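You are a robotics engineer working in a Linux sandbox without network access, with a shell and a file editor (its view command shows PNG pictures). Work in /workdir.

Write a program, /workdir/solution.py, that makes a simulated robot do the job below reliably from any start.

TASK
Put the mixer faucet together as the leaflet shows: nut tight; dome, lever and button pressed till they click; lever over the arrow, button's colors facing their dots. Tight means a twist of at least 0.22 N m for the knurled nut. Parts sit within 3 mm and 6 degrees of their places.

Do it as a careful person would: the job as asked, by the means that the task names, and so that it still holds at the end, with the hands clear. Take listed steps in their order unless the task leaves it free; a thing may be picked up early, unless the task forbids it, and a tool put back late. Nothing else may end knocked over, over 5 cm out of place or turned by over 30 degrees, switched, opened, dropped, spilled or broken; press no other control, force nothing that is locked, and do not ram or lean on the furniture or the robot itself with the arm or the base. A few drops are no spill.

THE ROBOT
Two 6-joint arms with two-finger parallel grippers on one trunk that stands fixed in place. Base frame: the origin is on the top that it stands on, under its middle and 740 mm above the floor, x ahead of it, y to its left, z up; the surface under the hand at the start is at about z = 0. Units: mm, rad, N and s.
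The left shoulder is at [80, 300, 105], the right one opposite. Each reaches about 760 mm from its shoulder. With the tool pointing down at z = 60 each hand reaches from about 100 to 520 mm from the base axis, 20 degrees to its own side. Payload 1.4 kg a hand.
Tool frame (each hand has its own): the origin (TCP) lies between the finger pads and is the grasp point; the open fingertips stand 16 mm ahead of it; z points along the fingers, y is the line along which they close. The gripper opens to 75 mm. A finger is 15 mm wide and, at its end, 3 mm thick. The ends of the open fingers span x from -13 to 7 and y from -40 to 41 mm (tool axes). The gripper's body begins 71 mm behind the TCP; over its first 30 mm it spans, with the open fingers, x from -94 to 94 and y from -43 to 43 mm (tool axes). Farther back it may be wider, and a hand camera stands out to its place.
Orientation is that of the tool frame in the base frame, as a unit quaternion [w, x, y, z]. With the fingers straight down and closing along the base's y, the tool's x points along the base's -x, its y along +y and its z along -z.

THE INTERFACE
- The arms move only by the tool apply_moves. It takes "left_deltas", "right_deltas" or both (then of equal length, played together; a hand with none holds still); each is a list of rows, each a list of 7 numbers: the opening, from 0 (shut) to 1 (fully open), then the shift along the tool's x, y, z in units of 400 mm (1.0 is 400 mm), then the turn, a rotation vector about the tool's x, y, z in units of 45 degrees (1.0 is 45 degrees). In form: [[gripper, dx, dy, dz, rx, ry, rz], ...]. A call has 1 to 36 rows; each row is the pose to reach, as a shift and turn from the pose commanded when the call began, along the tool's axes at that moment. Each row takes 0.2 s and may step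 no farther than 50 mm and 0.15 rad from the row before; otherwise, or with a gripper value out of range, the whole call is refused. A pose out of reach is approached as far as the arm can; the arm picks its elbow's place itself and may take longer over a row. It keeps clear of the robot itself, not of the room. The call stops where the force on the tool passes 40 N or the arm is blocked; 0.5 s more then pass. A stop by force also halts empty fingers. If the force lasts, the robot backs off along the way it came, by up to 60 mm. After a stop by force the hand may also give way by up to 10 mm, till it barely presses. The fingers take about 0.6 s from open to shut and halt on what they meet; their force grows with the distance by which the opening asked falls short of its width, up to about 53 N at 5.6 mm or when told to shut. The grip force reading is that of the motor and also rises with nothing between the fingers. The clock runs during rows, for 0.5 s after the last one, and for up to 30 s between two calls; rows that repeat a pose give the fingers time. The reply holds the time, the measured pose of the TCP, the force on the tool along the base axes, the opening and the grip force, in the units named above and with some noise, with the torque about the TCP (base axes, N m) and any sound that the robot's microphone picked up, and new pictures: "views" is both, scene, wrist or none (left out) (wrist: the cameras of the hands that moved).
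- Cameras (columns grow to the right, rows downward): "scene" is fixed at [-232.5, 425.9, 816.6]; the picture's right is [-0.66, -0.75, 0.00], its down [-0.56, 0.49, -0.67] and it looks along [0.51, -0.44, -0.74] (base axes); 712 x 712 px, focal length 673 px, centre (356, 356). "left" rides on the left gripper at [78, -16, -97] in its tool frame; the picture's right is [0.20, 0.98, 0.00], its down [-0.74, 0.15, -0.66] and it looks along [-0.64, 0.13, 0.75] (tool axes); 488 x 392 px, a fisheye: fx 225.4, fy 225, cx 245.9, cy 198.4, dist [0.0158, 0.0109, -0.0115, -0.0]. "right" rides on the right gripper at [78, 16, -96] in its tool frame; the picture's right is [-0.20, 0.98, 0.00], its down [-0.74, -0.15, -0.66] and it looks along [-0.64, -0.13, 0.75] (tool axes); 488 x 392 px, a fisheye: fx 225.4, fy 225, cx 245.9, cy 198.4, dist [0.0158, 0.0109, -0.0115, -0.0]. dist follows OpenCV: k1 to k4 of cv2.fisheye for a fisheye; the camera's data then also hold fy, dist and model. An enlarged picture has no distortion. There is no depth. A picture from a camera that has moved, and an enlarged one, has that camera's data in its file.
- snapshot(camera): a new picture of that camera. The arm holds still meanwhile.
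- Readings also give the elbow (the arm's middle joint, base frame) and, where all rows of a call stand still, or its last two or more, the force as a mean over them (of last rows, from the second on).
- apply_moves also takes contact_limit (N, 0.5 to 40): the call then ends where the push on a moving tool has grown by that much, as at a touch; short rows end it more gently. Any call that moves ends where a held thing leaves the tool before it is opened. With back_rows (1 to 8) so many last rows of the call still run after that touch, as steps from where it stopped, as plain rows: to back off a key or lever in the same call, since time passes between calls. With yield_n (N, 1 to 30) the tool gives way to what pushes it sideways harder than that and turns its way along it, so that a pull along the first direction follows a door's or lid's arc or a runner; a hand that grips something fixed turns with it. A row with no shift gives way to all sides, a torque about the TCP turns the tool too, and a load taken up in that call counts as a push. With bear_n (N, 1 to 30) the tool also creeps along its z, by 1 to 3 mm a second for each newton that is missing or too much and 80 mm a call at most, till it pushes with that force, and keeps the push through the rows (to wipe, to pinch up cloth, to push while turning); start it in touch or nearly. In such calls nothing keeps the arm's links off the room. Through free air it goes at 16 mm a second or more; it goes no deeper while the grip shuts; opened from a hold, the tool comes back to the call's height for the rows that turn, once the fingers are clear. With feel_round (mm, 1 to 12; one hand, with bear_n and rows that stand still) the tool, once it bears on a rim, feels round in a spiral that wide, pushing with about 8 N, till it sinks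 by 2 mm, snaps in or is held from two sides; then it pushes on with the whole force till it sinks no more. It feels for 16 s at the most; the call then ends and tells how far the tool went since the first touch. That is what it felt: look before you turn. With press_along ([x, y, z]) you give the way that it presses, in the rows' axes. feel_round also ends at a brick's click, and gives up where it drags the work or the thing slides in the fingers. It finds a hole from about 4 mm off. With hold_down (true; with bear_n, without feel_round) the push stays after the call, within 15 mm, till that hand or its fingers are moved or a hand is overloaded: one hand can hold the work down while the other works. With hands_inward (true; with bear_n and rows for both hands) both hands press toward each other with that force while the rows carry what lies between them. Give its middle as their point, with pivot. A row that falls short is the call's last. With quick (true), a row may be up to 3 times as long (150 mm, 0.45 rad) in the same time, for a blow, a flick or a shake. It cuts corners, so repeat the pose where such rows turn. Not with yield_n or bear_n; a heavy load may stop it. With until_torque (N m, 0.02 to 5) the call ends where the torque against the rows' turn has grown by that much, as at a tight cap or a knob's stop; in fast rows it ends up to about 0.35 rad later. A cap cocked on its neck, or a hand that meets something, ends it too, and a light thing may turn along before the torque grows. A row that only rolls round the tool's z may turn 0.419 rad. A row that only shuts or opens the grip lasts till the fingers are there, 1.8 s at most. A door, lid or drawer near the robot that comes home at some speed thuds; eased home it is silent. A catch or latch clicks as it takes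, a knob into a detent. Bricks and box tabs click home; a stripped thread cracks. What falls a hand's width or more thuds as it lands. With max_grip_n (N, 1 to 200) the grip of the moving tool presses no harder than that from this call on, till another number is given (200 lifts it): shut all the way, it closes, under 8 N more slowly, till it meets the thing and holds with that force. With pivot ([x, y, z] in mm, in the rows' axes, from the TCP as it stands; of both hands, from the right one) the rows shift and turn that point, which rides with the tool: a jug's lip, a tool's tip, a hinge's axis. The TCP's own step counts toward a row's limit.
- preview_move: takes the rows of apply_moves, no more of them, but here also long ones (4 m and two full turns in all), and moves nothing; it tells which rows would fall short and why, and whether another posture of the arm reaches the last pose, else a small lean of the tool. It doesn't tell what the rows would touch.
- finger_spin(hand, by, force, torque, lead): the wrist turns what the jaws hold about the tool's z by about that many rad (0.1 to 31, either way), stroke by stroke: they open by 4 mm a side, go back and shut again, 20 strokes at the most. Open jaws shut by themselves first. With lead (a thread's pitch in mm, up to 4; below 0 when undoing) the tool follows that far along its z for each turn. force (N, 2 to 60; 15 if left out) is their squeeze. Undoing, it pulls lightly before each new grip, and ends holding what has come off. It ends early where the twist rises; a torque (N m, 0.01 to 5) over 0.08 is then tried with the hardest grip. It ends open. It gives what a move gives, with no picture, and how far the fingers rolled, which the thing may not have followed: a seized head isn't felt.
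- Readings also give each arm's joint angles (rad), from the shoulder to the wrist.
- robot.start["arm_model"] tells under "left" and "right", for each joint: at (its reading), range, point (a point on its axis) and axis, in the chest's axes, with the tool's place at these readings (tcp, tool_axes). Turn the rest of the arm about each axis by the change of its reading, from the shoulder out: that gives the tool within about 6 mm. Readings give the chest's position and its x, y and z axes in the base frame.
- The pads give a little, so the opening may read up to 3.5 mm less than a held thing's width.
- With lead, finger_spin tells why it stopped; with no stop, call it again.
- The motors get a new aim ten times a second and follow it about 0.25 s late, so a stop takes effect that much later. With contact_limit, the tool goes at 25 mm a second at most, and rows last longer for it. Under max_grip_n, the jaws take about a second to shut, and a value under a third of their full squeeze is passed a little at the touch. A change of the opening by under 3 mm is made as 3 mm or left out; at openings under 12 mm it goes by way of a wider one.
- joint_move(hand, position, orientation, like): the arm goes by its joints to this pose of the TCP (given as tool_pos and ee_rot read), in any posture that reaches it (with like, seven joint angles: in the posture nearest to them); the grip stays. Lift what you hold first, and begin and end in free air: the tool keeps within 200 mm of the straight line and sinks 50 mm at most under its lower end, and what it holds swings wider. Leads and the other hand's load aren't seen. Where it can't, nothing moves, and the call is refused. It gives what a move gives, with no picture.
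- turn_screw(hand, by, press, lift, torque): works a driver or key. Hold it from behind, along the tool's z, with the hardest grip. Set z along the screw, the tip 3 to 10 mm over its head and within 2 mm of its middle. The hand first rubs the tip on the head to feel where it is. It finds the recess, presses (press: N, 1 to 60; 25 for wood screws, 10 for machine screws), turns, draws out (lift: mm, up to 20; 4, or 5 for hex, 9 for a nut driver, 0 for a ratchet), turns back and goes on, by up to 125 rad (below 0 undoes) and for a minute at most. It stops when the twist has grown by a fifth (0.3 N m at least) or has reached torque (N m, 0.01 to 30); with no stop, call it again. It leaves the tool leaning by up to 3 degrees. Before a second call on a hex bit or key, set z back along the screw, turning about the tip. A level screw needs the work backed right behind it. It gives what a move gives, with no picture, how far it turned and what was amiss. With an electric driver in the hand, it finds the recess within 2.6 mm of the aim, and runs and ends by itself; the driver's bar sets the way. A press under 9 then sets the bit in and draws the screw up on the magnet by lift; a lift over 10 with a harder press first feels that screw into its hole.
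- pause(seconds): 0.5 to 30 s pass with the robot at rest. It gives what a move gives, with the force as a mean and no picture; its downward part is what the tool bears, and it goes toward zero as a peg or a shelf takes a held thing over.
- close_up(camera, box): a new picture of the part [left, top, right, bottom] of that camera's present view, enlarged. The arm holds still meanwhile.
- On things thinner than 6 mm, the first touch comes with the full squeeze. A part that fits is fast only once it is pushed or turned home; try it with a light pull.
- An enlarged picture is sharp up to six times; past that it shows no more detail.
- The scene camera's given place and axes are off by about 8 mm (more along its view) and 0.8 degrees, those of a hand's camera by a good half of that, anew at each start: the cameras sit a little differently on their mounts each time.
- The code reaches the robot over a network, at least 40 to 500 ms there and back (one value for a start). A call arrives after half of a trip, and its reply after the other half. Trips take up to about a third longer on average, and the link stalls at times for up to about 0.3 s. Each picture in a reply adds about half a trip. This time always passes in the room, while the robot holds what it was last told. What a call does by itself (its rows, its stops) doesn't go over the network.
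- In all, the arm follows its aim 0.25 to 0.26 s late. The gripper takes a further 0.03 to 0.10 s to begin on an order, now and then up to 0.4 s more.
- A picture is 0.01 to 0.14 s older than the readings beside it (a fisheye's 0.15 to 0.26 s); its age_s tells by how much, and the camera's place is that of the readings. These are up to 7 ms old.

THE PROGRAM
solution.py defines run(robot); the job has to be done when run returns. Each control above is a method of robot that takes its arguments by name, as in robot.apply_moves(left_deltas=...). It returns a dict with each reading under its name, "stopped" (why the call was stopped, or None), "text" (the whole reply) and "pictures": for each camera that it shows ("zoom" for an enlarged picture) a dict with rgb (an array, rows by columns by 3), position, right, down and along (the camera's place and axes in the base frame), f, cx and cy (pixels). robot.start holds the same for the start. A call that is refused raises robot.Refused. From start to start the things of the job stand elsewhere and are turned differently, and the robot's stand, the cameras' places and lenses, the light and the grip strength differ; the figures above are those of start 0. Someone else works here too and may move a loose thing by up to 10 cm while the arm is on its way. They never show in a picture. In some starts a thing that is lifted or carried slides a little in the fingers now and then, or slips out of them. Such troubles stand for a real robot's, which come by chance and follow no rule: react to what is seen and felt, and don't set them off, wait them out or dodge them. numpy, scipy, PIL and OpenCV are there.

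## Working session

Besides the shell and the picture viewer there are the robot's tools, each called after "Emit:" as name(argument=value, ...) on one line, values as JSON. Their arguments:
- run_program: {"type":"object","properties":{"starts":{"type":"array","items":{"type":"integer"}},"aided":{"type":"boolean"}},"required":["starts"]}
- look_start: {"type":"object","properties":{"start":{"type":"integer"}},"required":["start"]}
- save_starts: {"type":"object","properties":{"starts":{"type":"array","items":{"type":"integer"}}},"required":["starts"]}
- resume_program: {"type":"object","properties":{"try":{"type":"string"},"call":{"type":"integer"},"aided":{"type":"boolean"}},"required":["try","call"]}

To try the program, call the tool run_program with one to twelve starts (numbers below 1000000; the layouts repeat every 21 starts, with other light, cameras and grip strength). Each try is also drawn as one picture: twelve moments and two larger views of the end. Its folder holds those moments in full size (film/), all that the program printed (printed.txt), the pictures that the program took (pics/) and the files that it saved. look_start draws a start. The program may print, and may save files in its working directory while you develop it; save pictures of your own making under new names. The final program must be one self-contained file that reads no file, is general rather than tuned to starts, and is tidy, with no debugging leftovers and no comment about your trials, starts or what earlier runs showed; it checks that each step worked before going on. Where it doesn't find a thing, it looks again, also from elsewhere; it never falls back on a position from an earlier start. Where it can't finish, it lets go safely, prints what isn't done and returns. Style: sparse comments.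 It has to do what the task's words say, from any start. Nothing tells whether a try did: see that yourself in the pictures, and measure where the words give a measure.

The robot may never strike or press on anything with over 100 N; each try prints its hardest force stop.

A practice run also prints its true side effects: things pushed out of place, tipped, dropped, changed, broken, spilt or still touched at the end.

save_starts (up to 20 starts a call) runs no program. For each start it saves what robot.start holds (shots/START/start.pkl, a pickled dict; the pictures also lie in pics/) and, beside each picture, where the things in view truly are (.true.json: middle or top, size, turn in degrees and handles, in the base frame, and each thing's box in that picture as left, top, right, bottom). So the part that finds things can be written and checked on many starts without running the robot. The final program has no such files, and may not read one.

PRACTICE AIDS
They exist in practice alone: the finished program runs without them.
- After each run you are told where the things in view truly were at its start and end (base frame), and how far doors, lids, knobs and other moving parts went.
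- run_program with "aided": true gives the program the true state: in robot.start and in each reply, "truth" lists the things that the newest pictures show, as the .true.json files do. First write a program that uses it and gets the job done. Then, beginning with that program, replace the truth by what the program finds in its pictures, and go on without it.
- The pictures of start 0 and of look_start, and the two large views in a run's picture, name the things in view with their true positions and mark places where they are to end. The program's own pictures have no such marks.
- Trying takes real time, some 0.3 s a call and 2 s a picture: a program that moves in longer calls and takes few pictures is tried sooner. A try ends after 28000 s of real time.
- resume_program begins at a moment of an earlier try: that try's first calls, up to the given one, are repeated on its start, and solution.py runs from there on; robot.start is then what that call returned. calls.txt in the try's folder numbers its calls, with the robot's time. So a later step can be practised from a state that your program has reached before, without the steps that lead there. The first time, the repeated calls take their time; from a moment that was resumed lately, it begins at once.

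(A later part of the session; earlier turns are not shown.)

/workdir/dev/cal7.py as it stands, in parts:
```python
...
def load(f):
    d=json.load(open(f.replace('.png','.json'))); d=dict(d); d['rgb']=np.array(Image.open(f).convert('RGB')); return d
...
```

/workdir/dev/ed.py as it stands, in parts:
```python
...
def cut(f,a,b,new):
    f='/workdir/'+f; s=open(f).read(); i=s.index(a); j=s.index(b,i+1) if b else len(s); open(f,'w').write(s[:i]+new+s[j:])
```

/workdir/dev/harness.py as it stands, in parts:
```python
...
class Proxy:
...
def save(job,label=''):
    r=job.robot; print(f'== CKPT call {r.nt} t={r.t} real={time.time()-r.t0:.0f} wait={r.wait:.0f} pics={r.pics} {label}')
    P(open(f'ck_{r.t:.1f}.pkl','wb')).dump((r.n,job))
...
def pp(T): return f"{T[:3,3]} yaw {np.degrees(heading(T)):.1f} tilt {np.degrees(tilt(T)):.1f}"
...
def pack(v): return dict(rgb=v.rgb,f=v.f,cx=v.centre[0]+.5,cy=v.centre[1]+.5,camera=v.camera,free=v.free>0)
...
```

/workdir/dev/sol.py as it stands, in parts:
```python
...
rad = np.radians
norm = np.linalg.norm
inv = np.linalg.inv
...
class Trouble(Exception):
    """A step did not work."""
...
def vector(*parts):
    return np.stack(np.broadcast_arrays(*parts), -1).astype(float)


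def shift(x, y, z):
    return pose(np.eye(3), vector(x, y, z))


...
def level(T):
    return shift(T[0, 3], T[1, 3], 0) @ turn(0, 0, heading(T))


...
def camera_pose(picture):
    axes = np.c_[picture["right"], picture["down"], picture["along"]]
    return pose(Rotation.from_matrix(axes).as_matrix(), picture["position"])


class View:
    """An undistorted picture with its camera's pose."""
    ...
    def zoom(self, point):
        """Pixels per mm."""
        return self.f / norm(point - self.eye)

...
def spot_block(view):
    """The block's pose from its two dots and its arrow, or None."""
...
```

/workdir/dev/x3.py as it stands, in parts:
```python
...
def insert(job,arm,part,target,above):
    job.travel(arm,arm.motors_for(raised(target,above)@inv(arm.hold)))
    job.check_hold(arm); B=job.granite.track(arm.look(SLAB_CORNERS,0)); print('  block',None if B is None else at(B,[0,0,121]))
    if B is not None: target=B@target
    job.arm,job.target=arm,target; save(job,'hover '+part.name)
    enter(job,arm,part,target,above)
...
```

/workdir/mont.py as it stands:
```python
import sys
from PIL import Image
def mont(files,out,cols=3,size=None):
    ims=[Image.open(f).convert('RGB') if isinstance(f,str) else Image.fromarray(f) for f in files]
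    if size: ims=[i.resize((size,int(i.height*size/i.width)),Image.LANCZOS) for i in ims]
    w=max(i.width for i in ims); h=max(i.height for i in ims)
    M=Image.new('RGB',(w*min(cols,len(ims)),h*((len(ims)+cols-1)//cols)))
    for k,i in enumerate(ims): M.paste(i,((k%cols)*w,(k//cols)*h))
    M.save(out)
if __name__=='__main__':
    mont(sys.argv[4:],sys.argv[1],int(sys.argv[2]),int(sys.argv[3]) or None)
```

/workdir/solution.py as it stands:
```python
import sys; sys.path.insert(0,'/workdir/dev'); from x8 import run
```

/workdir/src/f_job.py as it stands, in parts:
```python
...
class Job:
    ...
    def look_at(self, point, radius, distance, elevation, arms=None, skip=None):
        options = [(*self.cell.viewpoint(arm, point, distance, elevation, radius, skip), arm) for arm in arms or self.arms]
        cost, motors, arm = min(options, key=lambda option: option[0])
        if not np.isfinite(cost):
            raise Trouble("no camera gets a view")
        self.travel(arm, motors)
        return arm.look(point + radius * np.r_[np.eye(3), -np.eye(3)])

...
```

```bash
cd /workdir; cat src/e_cell.py src/f_job.py
```

```text
# ---------------------------------------------------------------- planning

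LIFT, MARGIN, SPARE = 70.0, 22.0, 15.0


def grasps(part):
    """Tool poses in the part's frame, and what speaks against each."""
    rank, azimuth, lean = np.reshape(np.meshgrid(range(len(part.grips)), rad(range(0, 360, 10)), rad(range(-34, 80, 7))), (3, -1))
    corner = shift(8 * lean - 6.5 * np.sign(lean), 0, np.take(part.grips, rank.astype(int)))
    poses = turn(0, 0, azimuth) @ corner @ leaning(0, lean) @ shift(-6 * np.sign(lean), 0, -16)
    balls = hand(part.width + 4, 0)
    free = (part.shape.distance(at(poses, balls[:, :3]), balls[:, 3] + 5) - balls[:, 3]).min(1) > 0.5
    return poses[free], (0.6 * rank + ((lean - rad(20)) / rad(25)) ** 2)[free]


class Cell:
    """What stands where, and how the arms get round it."""

    def __init__(self, arms):
        self.arms, self.parts, self.trays = arms, kit(), []
        self.block = Thing("block", BLOCK, np.eye(4))
        self.ground = 130.0
        self.dice = np.random.default_rng(0)

    def other(self, arm):
        return self.arms[arm is self.arms[0]]

    def things(self, skip=None):
        held = [arm.load for arm in self.arms]
        return [self.block] + self.trays + [p for p in self.parts if p.pose is not None and p not in held and p is not skip]

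    def floor(self, points):
        inside = [(abs(at(inv(tray.pose), points) - tray.shape.middle) < tray.shape.half)[..., :2].all(-1) for tray in self.trays]
        return FLOOR * np.any(inside + [np.zeros(points.shape[:-1], bool)], axis=0)

    def distances(self, arm, points, radii, skip=None, parked=True):
        """Least distances of sets of balls to the leaflet's zone, the robot, each thing and the wall."""
        other = self.other(arm)
        frames = other.frames(other.parking() if parked and not other.load else other.motors)
        solids = [(LEAFLET_ZONE, np.eye(4)), (MAST, arm.stand), (PLINTH, shift(*arm.base)), (PLINTH, shift(*other.base)),
                  (UPPER_ARM, frames[1]), (FOREARM, frames[2]), (HAND, frames[-1])]
        solids += [(thing.shape, thing.pose) for thing in self.things(skip)]
        return np.stack([shape.gap(T, points, radii) for shape, T in solids] + [(points[..., 1] - radii - WALL).min(-1)], -1)

    def gaps(self, arm, motors, opening, skip=None, parked=True):
        """As distances, for the arm and its load; then to its own upper arm and to the table."""
        frames, balls = arm.frames(motors), hand(opening, arm.side)
        if arm.load:
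            balls = np.r_[balls, np.pad(at(arm.hold, arm.load.shape.skin), ((0, 0), (0, 1)))]
        points, radii = at(frames[-1], balls[:, :3]), balls[:, 3]
        links_ = np.concatenate([at(frames[2], np.linspace([0, 0, 30], [245, 0, 60], 5)), frames[4][..., None, :3, 3]], -2)
        rest = self.distances(arm, np.concatenate([points, links_], -2), np.r_[radii, [42] * 6], skip, parked)
        height = points[..., 2] - radii - self.ground + np.interp(balls[:, 2], [-30, 16], [0, 12])
        return np.concatenate([rest, vector(UPPER_ARM.gap(frames[1], points, radii), height.min(-1))], -1)

    def effort(self, arm, part, poses, grips, rises):
        """What speaks against each grasp on the part in each pose, with the hand coming from above; inf if it cannot."""
        tools = poses[:, None] @ grips
        floor = np.minimum(at(poses, part.shape.skin)[..., 2].min(-1), FLOOR + 1)
        tips = at(tools, np.array(list(itertools.product((-6, 6), (-part.width / 2, part.width / 2), [16]))))
        motors = arm.motors_for(raised(tools[:, :, None], rises))
        slack = room(motors).min(-1)
        ok = (slack > 0.06) & (tips[..., 2].min(-1) > floor[:, None] - 1)
        cost = np.full(ok.shape, np.inf)
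        if ok.any():
            balls = hand(part.width + SPARE, arm.side)
            own = part.shape.gap(poses[ok.nonzero()[0], None], at(arm.tool_at(motors[ok]), balls[:, :3]), balls[:, 3])
            gaps = np.c_[self.gaps(arm, motors[ok], part.width + SPARE, part).min(1), own.min(1)]
            risk = 3 * np.exp(-np.maximum(gaps[:, 1:], 0) / 3).sum(1) + np.maximum(10 - gaps[:, 0], 0) / 12
            cost[ok] = np.where(gaps[:, 1:].min(1) > 0.5, risk + 1.5 * np.exp((0.06 - slack[ok]) / 0.1), np.inf)
        return cost

    def free_spots(self, part):
        """Poses in which the part could be set down."""
        grid = np.stack(np.meshgrid(np.arange(-170, 70, 15), np.arange(-420, 421, 15), [0]), -1).reshape(-1, 3)
        grid = grid[self.distances(self.arms[0], grid[:, None] + 9 * UP, np.array([40]), part).min(-1) > 5]
        wishes = np.array([part.pose[:3, 3], [-125, 0, 0], [-40, 140, 0], [-40, -140, 0]])
        spots = grid[np.unique(norm(grid[:, None] - wishes, axis=-1).argmin(0))]
        yaws = rad(range(0, 360, 20))
        poses = part.resting(*spots.T[:2, :, None], yaws, self.floor(spots)[:, None], turn(0, rad(part.slopes[0]), 0)).reshape(-1, 4, 4)
        return poses[self.distances(self.arms[0], at(poses, part.shape.skin), np.zeros(1), part).min(-1) > 12]

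    def plan(self, part, targets, penalties, above):
        """Gives the arm and grasp that move the part, and its next pose: one of the targets, or a stop on the way."""
        grips, dislike = grasps(part)
        rises, heights = np.array([0, 12, 35, LIFT]), np.array([0, 15, above / 2, above])
        plans, picks, places = [], [], []
        for arm in self.arms:
            pick = self.effort(arm, part, part.pose[None], grips, rises)[0] + dislike
            if not part.keyed:
                pick = self.best_of_a_kind(grips, pick)
            usable = np.isfinite(pick).nonzero()[0]
            total = self.effort(arm, part, targets, grips[usable], heights) + penalties[:, None] + pick[usable]
            picks.append(pick)
            if total.size:
                k, g = np.unravel_index(total.argmin(), total.shape)
                plans.append((total[k, g], arm, grips[usable[g]], targets[k]))
        if min([p[0] for p in plans] + [np.inf]) > 7:
            stops = self.free_spots(part)
            for arm in self.arms:
                some = np.flatnonzero((dislike < 1.2) & (part.keyed or abs(grips[:, 1, 1] - 1) < 1e-6))
                place = (self.effort(arm, part, targets, grips[some], heights) + penalties[:, None]).min(0) + dislike[some]
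                best = np.argsort(place)[:16]
                places.append((self.effort(arm, part, stops, grips[some[best]], rises) + place[best]).min(1))
            for arm, pick in zip(self.arms, picks):
                best = np.argsort(pick)[:24]
                total = self.effort(arm, part, stops, grips[best], rises) + pick[best] + np.minimum(*places)[:, None]
                k, g = np.unravel_index(total.argmin(), total.shape)
                plans.append((total[k, g] + 1, arm, grips[best[g]], stops[k]))
        cost, *plan = min(plans, key=lambda p: p[0])
        if not np.isfinite(cost):
            raise Trouble(f"no hand can get hold of the {part.name}")
        self.cost = cost
        return plan

    @staticmethod
    def best_of_a_kind(grips, cost):
        """Of grasps that differ only by a turn about the part's axis, keeps the cheapest."""
        order = np.argsort(cost)
        kept = np.full(len(cost), np.inf)
        first = order[np.unique(grips[order, 2].round(3), axis=0, return_index=True)[1]]
        kept[first] = cost[first]
        return kept

    def viewpoint(self, arm, point, distance, elevation, radius, skip=None):
        """What speaks against the best place for looking at a point, and its joint angles."""
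        azimuth, lean, roll, up, across, far = self.dice.uniform([-2.6, -0.6, -0.5, 0.42, -0.3, 0.95], [2.6, 1.2, 0.5, 0.62, 0.3, 1.4], (2500, 6)).T
        cameras = leaning(arm.azimuth(point) + azimuth, lean) @ turn(roll, 0, 0) @ arm.mount
        ways = (cameras[:, :3, :3] @ unit(vector(across, -up, 1))[..., None])[..., 0]
        cameras[:, :3, 3] = point - ways * (distance * far)[:, None]
        motors = arm.motors_for(cameras @ inv(arm.mount))
        cost = 4 * abs(np.arcsin(-ways[:, 2]) - elevation) + 4 * (far - 1) + 0.25 * norm(motors - arm.motors, axis=1) + abs(across)
        best = np.argsort(np.where(room(motors) > 0.1, cost, np.inf))[:250]
        best = best[room(motors[best]) > 0.1]
        if not len(best):
            return np.inf, None
        along = np.linspace(0.1, 0.8, 15)
        rays = cameras[best, None, :3, 3] + ways[best, None] * (distance * far[best, None] * along)[..., None]
        sight = np.minimum(self.distances(arm, rays, radius * along, skip)[:, 1:].min(1),
                           UPPER_ARM.gap(arm.frames(motors[best])[1], rays, radius * along))
        cost = cost[best] + np.maximum(-sight, 0) / radius * 4 + np.where(self.gaps(arm, motors[best], arm.opening).min(1) > MARGIN, 0, np.inf)
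        return cost.min(), motors[best[cost.argmin()]]

    def route(self, arm, goal):
        """Joint angles to pass on the way to the goal."""
        opening = max(arm.opening, arm.width)
        ends = np.array([arm.motors, goal])
        end_gaps, end_tools = self.gaps(arm, ends, opening, parked=False), arm.tool_at(ends)
        lifts = np.clip(arm.motors_for(raised(end_tools[:, None], np.array([30, 75]))), LOW + 0.05, HIGH - 0.05)

        def clear(a, b):
            motors = np.linspace(a, b, int(norm((b - a) * [40, 40, 30, 20, 20, 10])) + 3)
            away = norm(arm.tool_at(motors)[:, None, :3, 3] - end_tools[:, :3, 3], axis=-1)
            need = np.minimum((end_gaps - 3 + 0.1 * away[..., None]).min(1), margin)
            return (self.gaps(arm, motors, opening, parked=False) >= need).all()

        for margin in (MARGIN, MARGIN / 2, 4):
            starts, goals = ([end] + [q for q in high if room(q) > 0 and clear(end, q)] for end, high in zip(ends, lifts))
            for a, b in itertools.product(starts, goals):
                if clear(a, b):
                    return [a, b, goal]
            share, spread = self.dice.uniform(-0.15, 1.15, (2, 600, 1)).clip(0, 1)
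            vias = a + share * (b - a) + spread * (self.dice.normal(size=(600, 6)) * 0.4 + [0, -0.4, -0.1, 0, 0, 0])
            vias = vias[room(vias) > 0.1]
            vias = vias[self.gaps(arm, vias, opening, parked=False).min(1) > margin + 5]
            early, late = [], []
            for via in vias[np.argsort(norm((vias[:, None] - ends) * [2, 2, 2, 1, 1, 0.5], axis=-1).sum(1))][:80]:
                leaves, arrives = clear(a, via), clear(via, b)
                if leaves and arrives:
                    return [a, via, b, goal]
                early += [via] * int(leaves)
                late += [via] * int(arrives)
            for first, second in itertools.product(early[:8], late[:8]):
                if clear(first, second):
                    return [a, first, second, b, goal]
        raise Trouble(f"the {arm.name} arm finds no way")


# ---------------------------------------------------------------- the job

class Job:
    def __init__(self, robot):
        self.robot = robot
        self.arms = [Arm(robot, "left"), Arm(robot, "right")]
        self.cell = Cell(self.arms)
        self.parts = self.cell.parts
        self.granite, self.done = None, []

    # ---- getting about

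    def travel(self, arm, goal):
        """Moves an arm to joint angles, with the other one out of the way."""
        other = self.cell.other(arm)
        if not other.load and abs(other.motors - other.parking()).max() > 0.1:
            self.move(other, other.parking())
        self.move(arm, goal)

    def move(self, arm, goal):
        aims, last = [arm.aim], arm.motors
        for stop in self.cell.route(arm, goal):
            if abs(stop - last).max() > 1e-6:
                aims, last = aims + arm.swing(aims[-1], stop) + [stop], stop
        arm.go(aims[1:] + [goal])

    def look_at(self, point, radius, distance, elevation, arms=None, skip=None):
        options = [(*self.cell.viewpoint(arm, point, distance, elevation, radius, skip), arm) for arm in arms or self.arms]
        cost, motors, arm = min(options, key=lambda option: option[0])
        if not np.isfinite(cost):
            raise Trouble("no camera gets a view")
        self.travel(arm, motors)
        return arm.look(point + radius * np.r_[np.eye(3), -np.eye(3)])

    # ---- finding things

    def calibrate(self):
        picture = self.robot.start["pictures"]["scene"]
        block = level(spot_block(View(picture, camera_pose(picture))))
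        for arm in self.arms:
            arm.stand = inv(block)
        shots = []
        for arm in self.arms:
            for motors in self.postures(arm):
                self.travel(arm, motors)
                view = arm.look(SLAB_CORNERS, 20)
                T = spot_block(view)
                if T is not None:
                    shots.append((arm, view, fit([view], BLOCK, T, [0.3] * 3 + [40] * 3, (6, 4, 3, 2, 1.5, 1, 1))[0]))
        self.granite = Granite([view for _, view, _ in shots], [T for *_, T in shots])
        shots = [(arm, view, self.granite.track(view, T)) for arm, view, T in shots]
        for arm in self.arms:
            own = [(view, T) for owner, view, T in shots if owner is arm and T is not None]
            if len(own) < 6:
                raise Trouble(f"the {arm.name} camera does not see the block well enough")
            print(f"{arm.name} arm calibrated to {arm.calibrate(*zip(*own)):.1f} mm")

    def postures(self, arm):
        """Unlike postures in which the camera sees the block."""
        x, y, z, azimuth, lean, roll = self.cell.dice.uniform([-170, -80, 170, -1.9, -0.6, -0.5], [30, 240, 280, 1.9, 0.8, 0.5], (8000, 6)).T
        tools = shift(x, arm.side * y, z) @ leaning(arm.azimuth([0, 0]) + azimuth, lean) @ turn(roll, 0, 0)
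        motors, eyes = arm.motors_for(tools), at(tools, arm.mount[:3, 3])
        uv = arm.fisheye(at(inv(tools @ arm.mount), MARKS))
        motors = motors[(room(motors) > 0.08) & ((uv > [90, 35]) & (uv < [400, 150])).all((1, 2))
                        & (eyes[:, 2] > 0.6 * norm(eyes, axis=1)) & (eyes[:, 0] < -20)]
        gaps = self.cell.gaps(arm, motors, arm.opening)
        motors = motors[np.delete(gaps, [4, 5, 6], 1).min(1) > MARGIN]
        chosen = [motors[norm(motors - motors.mean(0), axis=1).argmin()]]
        while len(chosen) < 11:
            chosen.append(motors[norm((motors[:, None] - chosen) * [2, 2, 2, 2, 1.5, 1], axis=-1).min(1).argmax()])
        return chosen[:1] + sorted(chosen[1:], key=lambda q: q[5])


    # ---- handling

    def sharpen(self, part, views, guesses, doubt):
        """The part's pose near the guesses, and how well the views bear it out."""
        first = np.reshape(guesses, (-1, 4, 4))[0]
        screens = [thing for thing in self.cell.things(part) if norm(thing.middle() - first[:3, 3]) < 200]
        T, score = refine(views, part.shape, guesses, doubt, screens=screens)
        if part.shape is BUTTON:
            return colour_turn(views, T), score
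        return T if part.keyed else T @ turn(0, 0, -heading(inv(first) @ T)), score

    def targets(self, part):
        """The poses in which a part may go on, what speaks against each, and the height from which it comes."""
        yaws = rad(range(-90, 91, 15) if part.shape is SPOUT else [0] if part.keyed else range(0, 360, 15))
        top = max(thing.points()[:, 2].max() for thing in [self.cell.block] + self.done if thing.shape is not SPOUT)
        lowest = part.seat + part.drop
        return shift(0, 0, lowest) @ turn(0, 0, yaws), (yaws != 0) * (1 + abs(yaws) / 2) * part.keyed, top + 20 - lowest

    def pick(self, arm, part, grasp):
        arm.opening = part.width + SPARE
        self.travel(arm, arm.motors_for(raised(part.pose @ grasp, LIFT)))
        for heights in ((35,), (20, 12), ()):
            view = arm.look(part.core(part.pose), 12)
            T, score = self.sharpen(part, [view], part.pose, [0.03, 0.03, 0.1, 4, 4, 2])
            note("pre", part, view, T, score)
            if score < 0.5:
                arm.rise(LIFT - (arm.tool - part.pose @ grasp)[2, 3])
                raise Trouble(f"the {part.name} is no longer there")
            part.pose = T
            for height in heights:
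                arm.creep(raised(T @ grasp, height))
        miss = arm.descend(T @ grasp, [0, 0, 12], 1.0)
        arm.grip(0)
        print("  grasp miss", miss, "width", arm.width, arm.force)
        if abs(arm.width - part.width) > 4:
            arm.grip(arm.width + SPARE)
            arm.rise(LIFT)
            raise Trouble(f"the fingers missed the {part.name}")
        arm.load, arm.hold = part, inv(arm.tool) @ T
        arm.rise(LIFT)

    def check_hold(self, arm):
        """Measures how the part lies in the fingers."""
        part = arm.load
        guess = arm.tool @ arm.hold
        view = arm.look(part.core(guess), 16)
        T, score = self.sharpen(part, [view], guess, [0.04] * 3 + [1.2] * 3)
        x, z, pitch, yaw = (self.cell.dice.normal(size=(2500, 4)) * [6, 6, 0.12, 0.25 * part.keyed]).T
        slips = arm.tool @ shift(x, 0, z) @ about([0, 0, 10], turn(0, pitch, 0)) @ arm.hold @ turn(0, 0, yaw)
        slipped, better = self.sharpen(part, [view], slips, [0.04, 0.04, 0.08, 1.5, 1.5, 1.5])
        print("   slip", better, score, (inv(T) @ slipped)[:3, 3], np.degrees(rotvec(inv(T) @ slipped)))
        if better > score + 0.03:
            T, score = slipped, better
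        note("hand", part, view, T, score)
        print("   moved in hand", (inv(guess) @ T)[:3, 3], np.degrees(rotvec(inv(guess) @ T)))
        arm.hold = inv(arm.tool) @ T

    def slide(self, arm, target, depth):
        """Lowers the held part over the target till its foot is at this depth, wiggling it where it catches."""
        step = 6.0
        while arm.carried[2, 3] > depth + 2:
            before, lead = arm.carried[2, 3], arm.lead
            aim = max(before - step, depth - 1)
            arm.creep(at_height(target, np.linspace(before, aim, 4)[1:]) @ inv(arm.hold))
            print("    slide", round(aim, 1), pp(arm.carried), arm.force)
            if arm.carried[2, 3] < before - 0.4 * (before - aim):
                step = min(step + 3, 15)
            elif arm.carried[2, 3] < depth + 4:
                break
            else:
                arm.lead, step = lead, 6.0
                if not self.wiggle(arm, target):
                    return False
        return True

    def wiggle(self, arm, target):
        """Rubs the held part to and fro in a star under a light push, till it sinks."""
        top, lag, bias = arm.carried[2, 3], 4.0, np.zeros(2)
        for k in range(36):
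            here = (arm.carried - target)[:2, 3]
            goal = min(1.8 + 0.12 * k, 4.5) * np.array([np.cos(2.7 * k), np.sin(2.7 * k)])
            way = unit(goal - here)
            aims = np.linspace(here + 0.7 * lag * way, goal + lag * way, 4) + bias
            rocking = np.linspace(0, (-1) ** k * min(0.03 + 0.008 * k, 0.2), 4) * arm.load.keyed
            arm.trace(shift(*aims.T, 0) @ at_height(target, top) @ turn(0, 0, rocking) @ inv(arm.hold), 2 + k / 18)
            print("    wiggle", k, goal, round(lag, 1), bias, pp(arm.carried), arm.force)
            if arm.carried[2, 3] < top - 2.5:
                return True
            short = goal - (arm.carried - target)[:2, 3]
            lag, bias = np.clip(lag + 0.6 * short @ way, 1, 14), np.clip(bias + 0.3 * short, -6, 6)
        return False

    def release(self, arm, height):
        part = arm.load
        part.pose = arm.tool @ arm.hold
        arm.load = None
        arm.grip(arm.width + 12)
        arm.rise(height)
        return part
```

```bash
cd /workdir/dev; cat harness.py build.py ed.py x3.py x5.py x7.py; cat ../log.sh; ls
```

```text
"""dev only: checkpoints, truth, pictures"""
import pickle, glob, os, time, sys, io
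import sol
from sol import *
np.set_printoptions(precision=2,suppress=True,linewidth=190)
ST=int(os.getcwd().split('start')[-1].split('_')[0]) if 'start' in os.getcwd() else -1
class Proxy:
    def __init__(s,robot): s.r=robot; s.start=robot.start; s.Refused=robot.Refused; s.n=0; s.t=robot.start['time_s']; s.t0=time.time(); s.truth=robot.start.get('truth'); s.pics=0; s.nt=0; s.wait=0
    def __getattr__(s,k):
        f=getattr(s.r,k)
        def g(**kw):
            t=time.time(); r=f(**kw); s.wait+=time.time()-t; s.n+=1; s.t=r.get('time_s',s.t); s.last=r; s.nt=s.n if 'time_s' in r else s.nt
            if r.get('pictures'): s.pics+=1
            if r.get('truth'): s.truth=r['truth']
            if k in ('apply_moves','finger_spin','pause'):
                ex=[l for l in r['text'].split('\n') if not l.startswith(('time_s','left_','right_','chest','stops so far')) and 'joints allow' not in l]
                if ex: print('   [%d]'%s.n,' | '.join(ex)[:300])
            return r
        return g
class P(pickle.Pickler):
    def persistent_id(s,o):
        if isinstance(o,Proxy): return 'robot'
        if isinstance(o,Shape):
            for k,v in vars(sol).items():
                if v is o: return k
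            for i,v in enumerate(TRAYS):
                if v is o: return 'TRAYS%d'%i
def unp(path,robot):
    class U(pickle.Unpickler):
        def persistent_load(s,k): return robot if k=='robot' else TRAYS[int(k[5:])] if k.startswith('TRAYS') else getattr(sol,k)
    return U(open(path,'rb')).load()
def save(job,label=''):
    r=job.robot; print(f'== CKPT call {r.nt} t={r.t} real={time.time()-r.t0:.0f} wait={r.wait:.0f} pics={r.pics} {label}')
    P(open(f'ck_{r.t:.1f}.pkl','wb')).dump((r.n,job))
def restore(robot):
    if robot.t==0: return None
    f=sorted(glob.glob(f'/workdir/runs/*_start{ST}/ck_{robot.t:.1f}.pkl'))[-1]; robot.n,job=unp(f,robot); print('restored',f)
    for p,q in zip(job.parts,kit()):
        for k,v in vars(q).items():
            if k!='pose' and (k not in STATE or not hasattr(p,k)): setattr(p,k,v)
    return job
STATE=()
NAMES={'foot ring':'foot ring','lower glide ring':'glide ring','upper glide ring':'glide ring','spout':'swivel spout','cartridge':'valve cartridge','nut':'knurled nut','dome':'dome cover','lever':'faucet lever','button':'hot and cold button'}
def all_truth(st):
    import json
    T={}
    for s in range(st%21,42,21):
        for f in glob.glob(f'/workdir/shots/{s}/pics/*.true.json'):
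            for t in json.load(open(f))['things']: T[(t['name'],tuple(t['centre']))]=t
        if T: break
    return list(T.values())
def seed(cell,truth):
    b=np.array([t for t in truth if t['name']=='faucet block'][0]['centre'])*[1,1,0]; used=[]
    for p in cell.parts:
        c=[t for t in truth if t['name']==NAMES[p.name] and t not in used]
        if not c: print('no truth',p.name); continue
        t=c[0]; used.append(t); R=turn(0,0,rad(t['yaw']+90))@turn(0,-rad(t['tilt']),0)
        p.pose=shift(*(t['centre']-b))@R@shift(*-p.shape.middle)
    cell.trays=[Thing('tray',TRAYS[int(t['size'][2]<50)],shift(*(t['centre']-b)[:2],0)@turn(0,0,rad(t['yaw']+90))) for t in truth if t['name']=='parts tray' and t['size'][0]>200]
    cell.ground=FLOOR
def pp(T): return f"{T[:3,3]} yaw {np.degrees(heading(T)):.1f} tilt {np.degrees(tilt(T)):.1f}"
def draw(v,items,z=2):
    im=cv2.resize(v.rgb,None,fx=z,fy=z,interpolation=cv2.INTER_CUBIC)
    for shape,T in items:
        for u in v.pixel(at(T,shape.edges(at(inv(T),v.eye))[0])):
            if abs(u).max()<3000: cv2.circle(im,tuple(np.round((u+.5)*z-.5).astype(int).tolist()),2,(0,255,0),-1)
    return im
def pack(v): return dict(rgb=v.rgb,f=v.f,cx=v.centre[0]+.5,cy=v.centre[1]+.5,camera=v.camera,free=v.free>0)
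def unpack(d):
    v=View(d,d['camera']); v.free=d['free'].astype(np.float32); return v
class Fake:
    def __init__(s,st): s.start=pickle.load(open(f'/workdir/shots/{st}/start.pkl','rb'))
def offline(st):
    job=Job(Fake(st)); T=all_truth(st); seed(job.cell,T); b=[t for t in T if t['name']=='faucet block'][0]['centre']
    for a in job.arms: a.stand=shift(-b[0],-b[1],0); a.motors=a.aim=a.parking()
    return job
def note(label,part,view,T,score):
    n=len(glob.glob('v_*.jpg')); print(f'  {label} #{n} {part.name}: {pp(T)} score {score:.2f}')
    cv2.imwrite(f'v_{n:03}_{label}.jpg',draw(view,[(part.shape,T)])[...,::-1]); pickle.dump((label,part.name,pack(view),T,score),open(f'v_{n:03}.pkl','wb'))
sol.note=note; sol.pp=pp
if ST>=0: sys.stdout=open('log.txt','w',buffering=1)
import glob
open('/workdir/dev/sol.py','w').write(''.join(open(f).read() for f in sorted(glob.glob('/workdir/src/[a-z]_*.py'))).rstrip()+'\n')
def sub(f,a,b,n=1):
    f='/workdir/'+f; s=open(f).read(); assert a in s,(f,a); open(f,'w').write(s.replace(a,b) if n==0 else s.replace(a,b,n))
def cut(f,a,b,new):
    f='/workdir/'+f; s=open(f).read(); i=s.index(a); j=s.index(b,i+1) if b else len(s); open(f,'w').write(s[:i]+new+s[j:])
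from harness import *
def held(arm): return pp(arm.tool@arm.hold)+f' F {arm.force} w {arm.width}'
def seatview(job,arm,part,guess):
    part.pose=guess
    v=job.look_at(at(guess,[0,0,part.shape.middle[2]]),45,190,rad(35),[arm],part)
    g=raised(guess,job.cell.dice.uniform(-5,12,600))@turn(0,0,job.cell.dice.normal(size=600)*.15*part.keyed); g[0]=guess
    T,sc=job.sharpen(part,[v],g,[.03,.03,.05,1,1,2]); note('seat',part,v,T,sc); part.pose=T
def insert(job,arm,part,target,above):
    job.travel(arm,arm.motors_for(raised(target,above)@inv(arm.hold)))
    job.check_hold(arm); B=job.granite.track(arm.look(SLAB_CORNERS,0)); print('  block',None if B is None else at(B,[0,0,121]))
    if B is not None: target=B@target
    job.arm,job.target=arm,target; save(job,'hover '+part.name)
    enter(job,arm,part,target,above)
def enter(job,arm,part,target,above):
    goal=lambda z: raised(target,z-target[2,3])@inv(arm.hold); pt=arm.hold[:3,3]
    n=job.robot.n; m=arm.descend(goal(part.entry+3),pt,0.5); print('  settle',m,job.robot.n-n,'calls',held(arm))
    ok=job.slide(arm,target,target[2,3]+(6 if part.shape is NUT else 0))
    print('  slid',ok,held(arm))
    save(job,'in '+part.name)
    job.release(arm,raised(target,above)[2,3]-(arm.tool@arm.hold)[2,3])
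    seatview(job,arm,part,raised(target,-part.drop) if part.shape in (FOOT,GLIDE) else part.pose); job.done.append(part)
def put(job,arm,part,T):
    job.travel(arm,arm.motors_for(raised(T,LIFT)@inv(arm.hold))); job.check_hold(arm)
    arm.descend(T@inv(arm.hold),arm.hold[:3,3],1.5); print('  put',held(arm)); job.release(arm,LIFT); part.pose=T
def refind(job,arm,part):
    job.robot.snapshot(camera='scene'); T=job.robot.truth; job.robot.snapshot(camera=arm.name); T=T+job.robot.truth
    b=[t for t in all_truth(ST) if t['name']=='faucet block'][0]['centre']
    c=[np.array(t['centre'])-[b[0],b[1],0] for t in T if t['name']==NAMES[part.name]]
    c=min(c,key=lambda p:norm(p-part.middle())); print('refound',c); part.pose=shift(*(c-part.middle()))@part.pose
def fetch(job,part):
    tg,pen,above=job.targets(part)
    for _ in range(6):
        arm,g,T=job.cell.plan(part,tg,pen,above); print(part.name,arm.name,round(job.cell.cost,1),pp(T),'lean',np.degrees(np.arcsin(-g[2,0])).round())
        try: job.pick(arm,part,g)
        except Trouble as e: print('TROUBLE',e); refind(job,arm,part); continue
        if T[2,3]>30: break
        put(job,arm,part,T)
    return arm,T,above
def run(robot):
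    robot=Proxy(robot); job=restore(robot); sol.DEBUG=0
    if not job:
        job=Job(robot); job.calibrate(); seed(job.cell,all_truth(ST)); save(job,'calibrated')
    for part in job.parts[len(job.done):6]:
        arm,T,above=fetch(job,part)
        insert(job,arm,part,T,above); save(job,'done '+part.name)
from harness import *
from x3 import seatview
def stroke_plan(job,nut):
    c=job.cell; best=(0,)
    for arm in job.arms:
        for lean in rad([15,22,29]):
            az=arm.azimuth([0,0])+rad(np.arange(80,-81,-8))
            T=turn(0,0,az)@shift(8*lean-6.5,0,nut.pose[2,3]+5)@leaning(0,lean)@shift(-6,0,-16)
            q=arm.motors_for(raised(T[:,None],np.array([-8,10]))); ok=room(q).min(1)>0.08
            ok[ok]=c.gaps(arm,q[ok],75,nut).min((1,2))>3
            print(arm.name,np.degrees(lean).round(),''.join('.#'[int(o)] for o in ok))
            if ok.all() and best[0]==0: best=(1,arm,T)
    return best[1:]
def run(robot):
    robot=Proxy(robot); job=restore(robot); nut=job.parts[5]; c=job.cell
    arm,T=stroke_plan(job,nut); arm.opening=75; z0=nut.pose[2,3]
    job.travel(arm,arm.motors_for(raised(T[10],40))); arm.creep(raised(T[10],15)); arm.creep(T[10]); arm.creep(T[10]); 
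    arm.trace(T[10::-1]); 
    tq=lambda: np.array(arm.reply[arm.name+'_wrist_torque'])
    for i in range(16):
        S=raised(T,nut.pose[2,3]-z0)
        arm.creep(S[0]); print('start',at(arm.tool,[0,0,10])-at(S[0],[0,0,10]))
        arm.grip(0,max_grip_n=15); print(' grip',arm.width,arm.reply[arm.name+'_grip_force'],tq(),robot.t); h=heading(arm.tool)
        for part in (S[1:8],S[8:15],S[15:]):
            stop=arm.trace(part,3,until_torque=0.4); print('   ',np.degrees(wrap(heading(arm.tool)-h)).round(1),tq(),arm.force,arm.width,(arm.aim-arm.motors).round(3))
            if stop: break
        arm.grip(75); arm.trace(S[::-1][np.argmin(abs(wrap(heading(S[::-1])-heading(arm.tool)))):])
        v=arm.look(nut.core(nut.pose),12); P,sc=job.sharpen(nut,[v],raised(nut.pose,np.linspace(-3,1,50)),[.01,.01,.1,.5,.5,1]); note('spin',nut,v,P,sc); nut.pose=shift(0,0,P[2,3])
        print('  truth',[(t['centre'],t['yaw']) for t in robot.truth if 'nut' in t['name'] or 'spout' in t['name'] or 'block' in t['name']])
        if stop: break
    job.arm=arm; job.S=S; save(job,'tight')
from harness import *
from x3 import *
def enter(job,arm,part,target,above):
    goal=lambda z: at_height(target,z)@inv(arm.hold)
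    m=arm.descend(goal(part.entry+3),arm.hold[:3,3],0.6); print('  settle',m,held(arm))
    ok=job.slide(arm,target,target[2,3]+2); print('  slid',ok,held(arm)); save(job,'slid '+part.name)
    T=arm.tool
    for F in (3,6,9,12,16,20,25,30):
        arm.trace(T,F); print('  push',F,held(arm))
        if 'click' in arm.reply['text']: print(arm.reply['text']); break
    arm.trace(T,0); print('  relaxed',held(arm))
    job.release(arm,raised(target,above)[2,3]-arm.carried[2,3])
    seatview(job,arm,part,part.pose); job.done.append(part); print('  truth',[(t['name'],t['centre'],t['yaw'],t['tilt']) for t in job.robot.truth if t['name']==NAMES[part.name]])
import x3; x3.enter=enter
def run(robot):
    robot=Proxy(robot); job=restore(robot); arm=job.arm; arm.grip(75,max_grip_n=200); arm.rise(50)
    for part in job.parts[len(job.done):]:
        arm,T,above=fetch(job,part)
        insert(job,arm,part,T,above); save(job,'done '+part.name)
cut -c1-${2:-150} /workdir/runs/$1/log.txt
__pycache__
base.py
blk0.py
build.py
cal1.py
cal2.py
cal3.pkl
cal3.py
cal4.py
cal5.py
cal6.pkl
cal6.py
cal7.py
cal8.py
cal_004_start0.pkl
cal_004_start18.pkl
ds.py
ed.py
exp1.py
exp2.py
exp3.py
exp4.py
exp5.py
exp6.py
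fr.py
g1.py
g2.py
g3.py
g4.py
g5.py
g6.py
geo.py
h1.py
h2.py
harness.py
kin.py
kin0.py
lay.py
o1.txt
o2.txt
p1.py
p2.py
p3.py
p4.py
p5.py
p6.py
sol.py
sol_old.py
src_old
vis.py
x1.py
x2.py
x3.py
x4.py
x5.py
x6.py
x7.py
x8.py
```

View /workdir/start0/pics/000_scene.png

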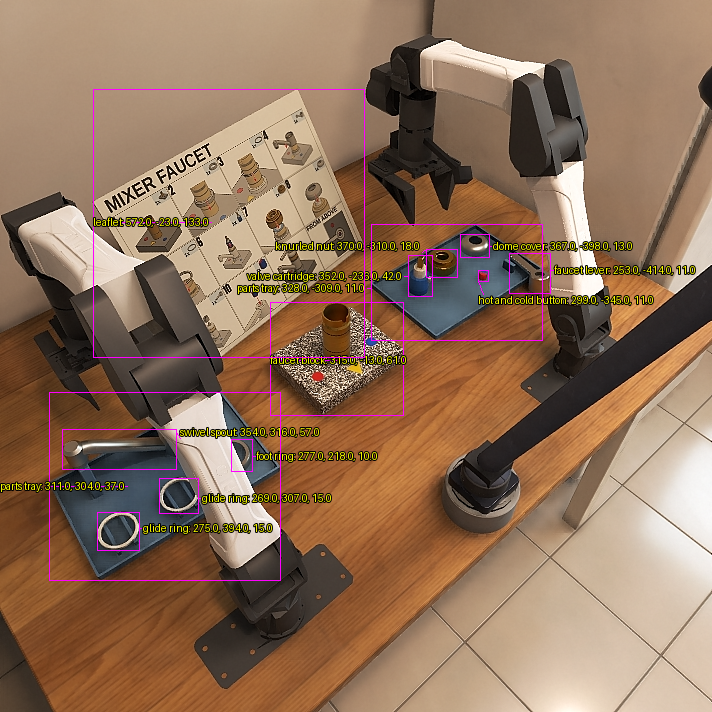

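```bash
cd /workdir; python3 mont.py /tmp/m1.png 3 620 shots/8/pics/*scene.png shots/11/pics/*scene.png shots/19/pics/*scene.png shots/6/pics/*scene.png shots/2/pics/*scene.png shots/14/pics/*scene.png; python3 - <<'E'
import pickle,glob
d=pickle.load(open(sorted(glob.glob('/workdir/runs/025_start0/v_*.pkl'))[0],'rb')) if False else None
E
ls runs/025_start0/pics | head -5; python3 -c "
from PIL import Image; import glob
print({Image.open(f).size for f in glob.glob('/workdir/runs/025_start0/pics/*.png')})"; cat dev/p1.py
```

```text
368_zoom.json
368_zoom.png
373_zoom.json
373_zoom.png
375_zoom.json
{(488, 488)}
from harness import *
for st in map(int,sys.argv[1:]):
    job=offline(st); c=job.cell; top=121; print('start',st)
    for p in job.parts:
        if p.pose is None: continue
        yaws=rad(np.arange(-90,91,15) if p.name=='spout' else [0] if p.keyed else np.arange(0,360,15))
        tg=shift(0,0,p.seat+p.drop)@turn(0,0,yaws); pen=(abs(yaws)>.01)*(1+abs(yaws)/2)*p.keyed
        o=''
        for k in range(3):
            t=time.time()
            try: arm,g,T=c.plan(p,tg,pen,top+15-p.seat-p.drop)
            except Trouble as e: o+=str(e); break
            lean=np.degrees(np.arcsin(-g[2,0])); az=lambda M:np.degrees(np.arctan2(-M[0,1],M[1,1]))
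            o+=f" | {arm.name[0]} cost {c.cost:.1f} lean {lean:.0f} h {at(g,[0,0,16])[2]:.0f} az {az(p.pose@g):.0f}->{az(T@g):.0f} at {T[:3,3].round()} yaw {np.degrees(heading(T)):.0f} ({time.time()-t:.1f}s)"
            p.pose=T
            if T[2,3]>30: break
        print(f'  {p.name:17}',o); p.pose=shift(0,0,p.seat); top=max(top,p.seat+2*p.shape.half[2]) if p.name!='spout' else top
```

View /tmp/m1.png

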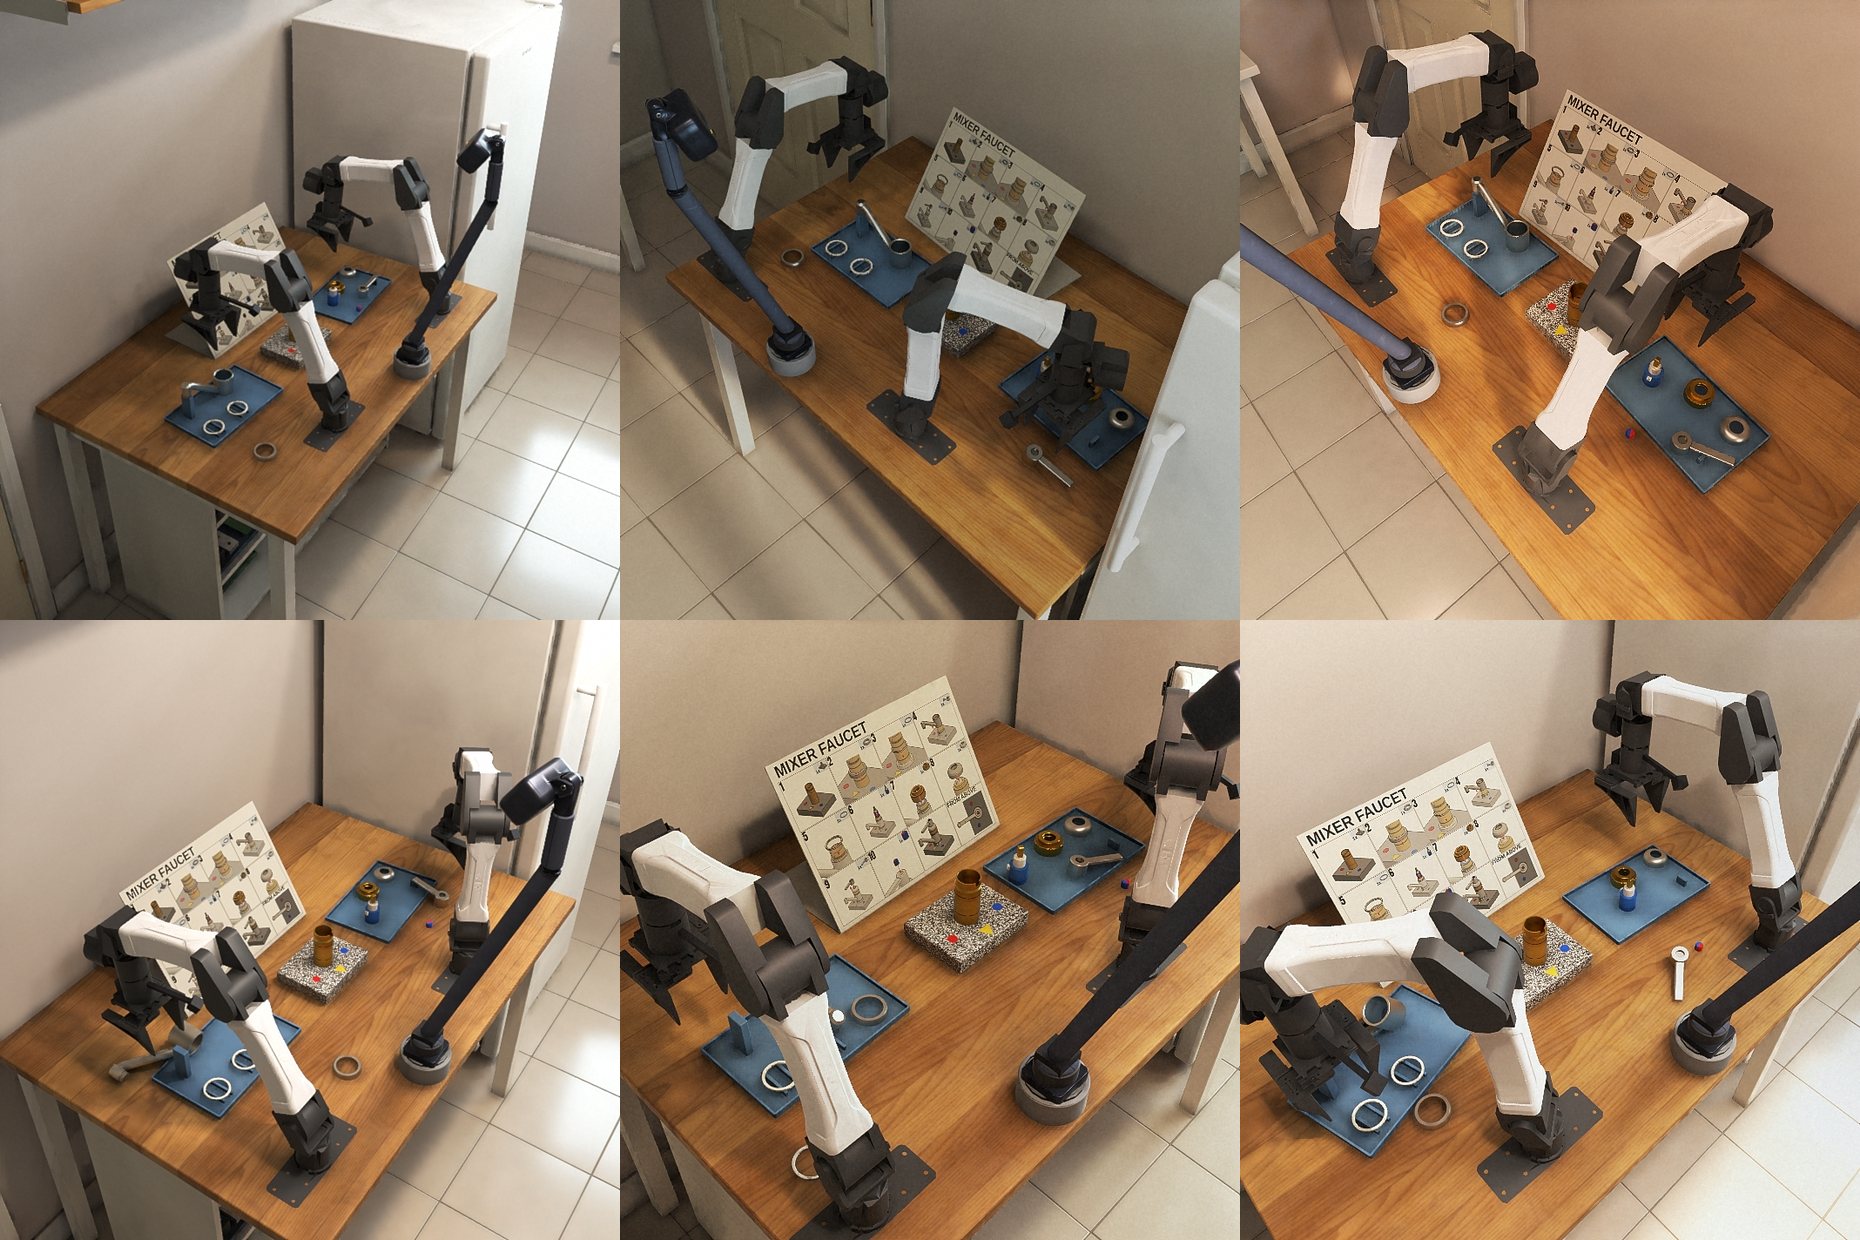

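```bash
cd /workdir/dev; cat > /tmp/e.py <<'E'
import sys; sys.path.insert(0,'/workdir/dev')
from ed import *
cut('src/f_job.py','''    def calibrate(self):''','''        shots = []''','''    def find_block(self):
        """Lays the world frame on the block. Till it is found, the arms keep well away from the table's far sides."""
        stand = shift(-260, -90, 0)
        for arm in self.arms:
            arm.stand = stand
        picture = self.robot.start["pictures"]["scene"]
        views = itertools.chain([View(picture, stand @ camera_pose(picture))],
                                (self.look_at(vector(20, y, 0), 160, 360, rad(60), self.arms[:1]) for y in (-120, 0, -240, -60, -180)))
        for view in views:
            T = spot_block(view)
            if T is not None:
                for arm in self.arms:
                    arm.stand = inv(level(T)) @ stand
                return
        raise Trouble("the faucet block is not found")

    def calibrate(self):
''')
E
python3 /tmp/e.py; python3 build.py
cat > s1.py <<'E'
from harness import *
def run(robot):
    robot=Proxy(robot); job=Job(robot); job.find_block(); print('block',pp(inv(job.arms[0].stand)),robot.n); job.calibrate(); save(job,'calibrated')
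    out=[]
    for k,el in enumerate((65,45)):
      for y in (390,200,0,-200,-390)[::1-2*k]:
        for x in (40,-130):
            if y==0 and x>0: continue
            arm=job.arms[y<0 or (y==0 and k==1)]
            try: v=job.look_at(vector(x,y,10),125,290,rad(el),[arm])
            except Trouble as e: print(x,y,e); continue
            d=v.eye-[x,y,10]; print(x,y,arm.name,'dist',norm(d).round(),'elev',np.degrees(np.arcsin(d[2]/norm(d))).round(),'zoom',round(v.zoom(vector(x,y,10)),2),robot.t)
            out.append((pack(v),robot.truth))
      if k==0: save(job,'tiles')
    pickle.dump(out,open('tiles.pkl','wb'))
E
echo "import sys; sys.path.insert(0,'/workdir/dev'); from s1 import run" > ../solution.py
```

```text
(no output)
```

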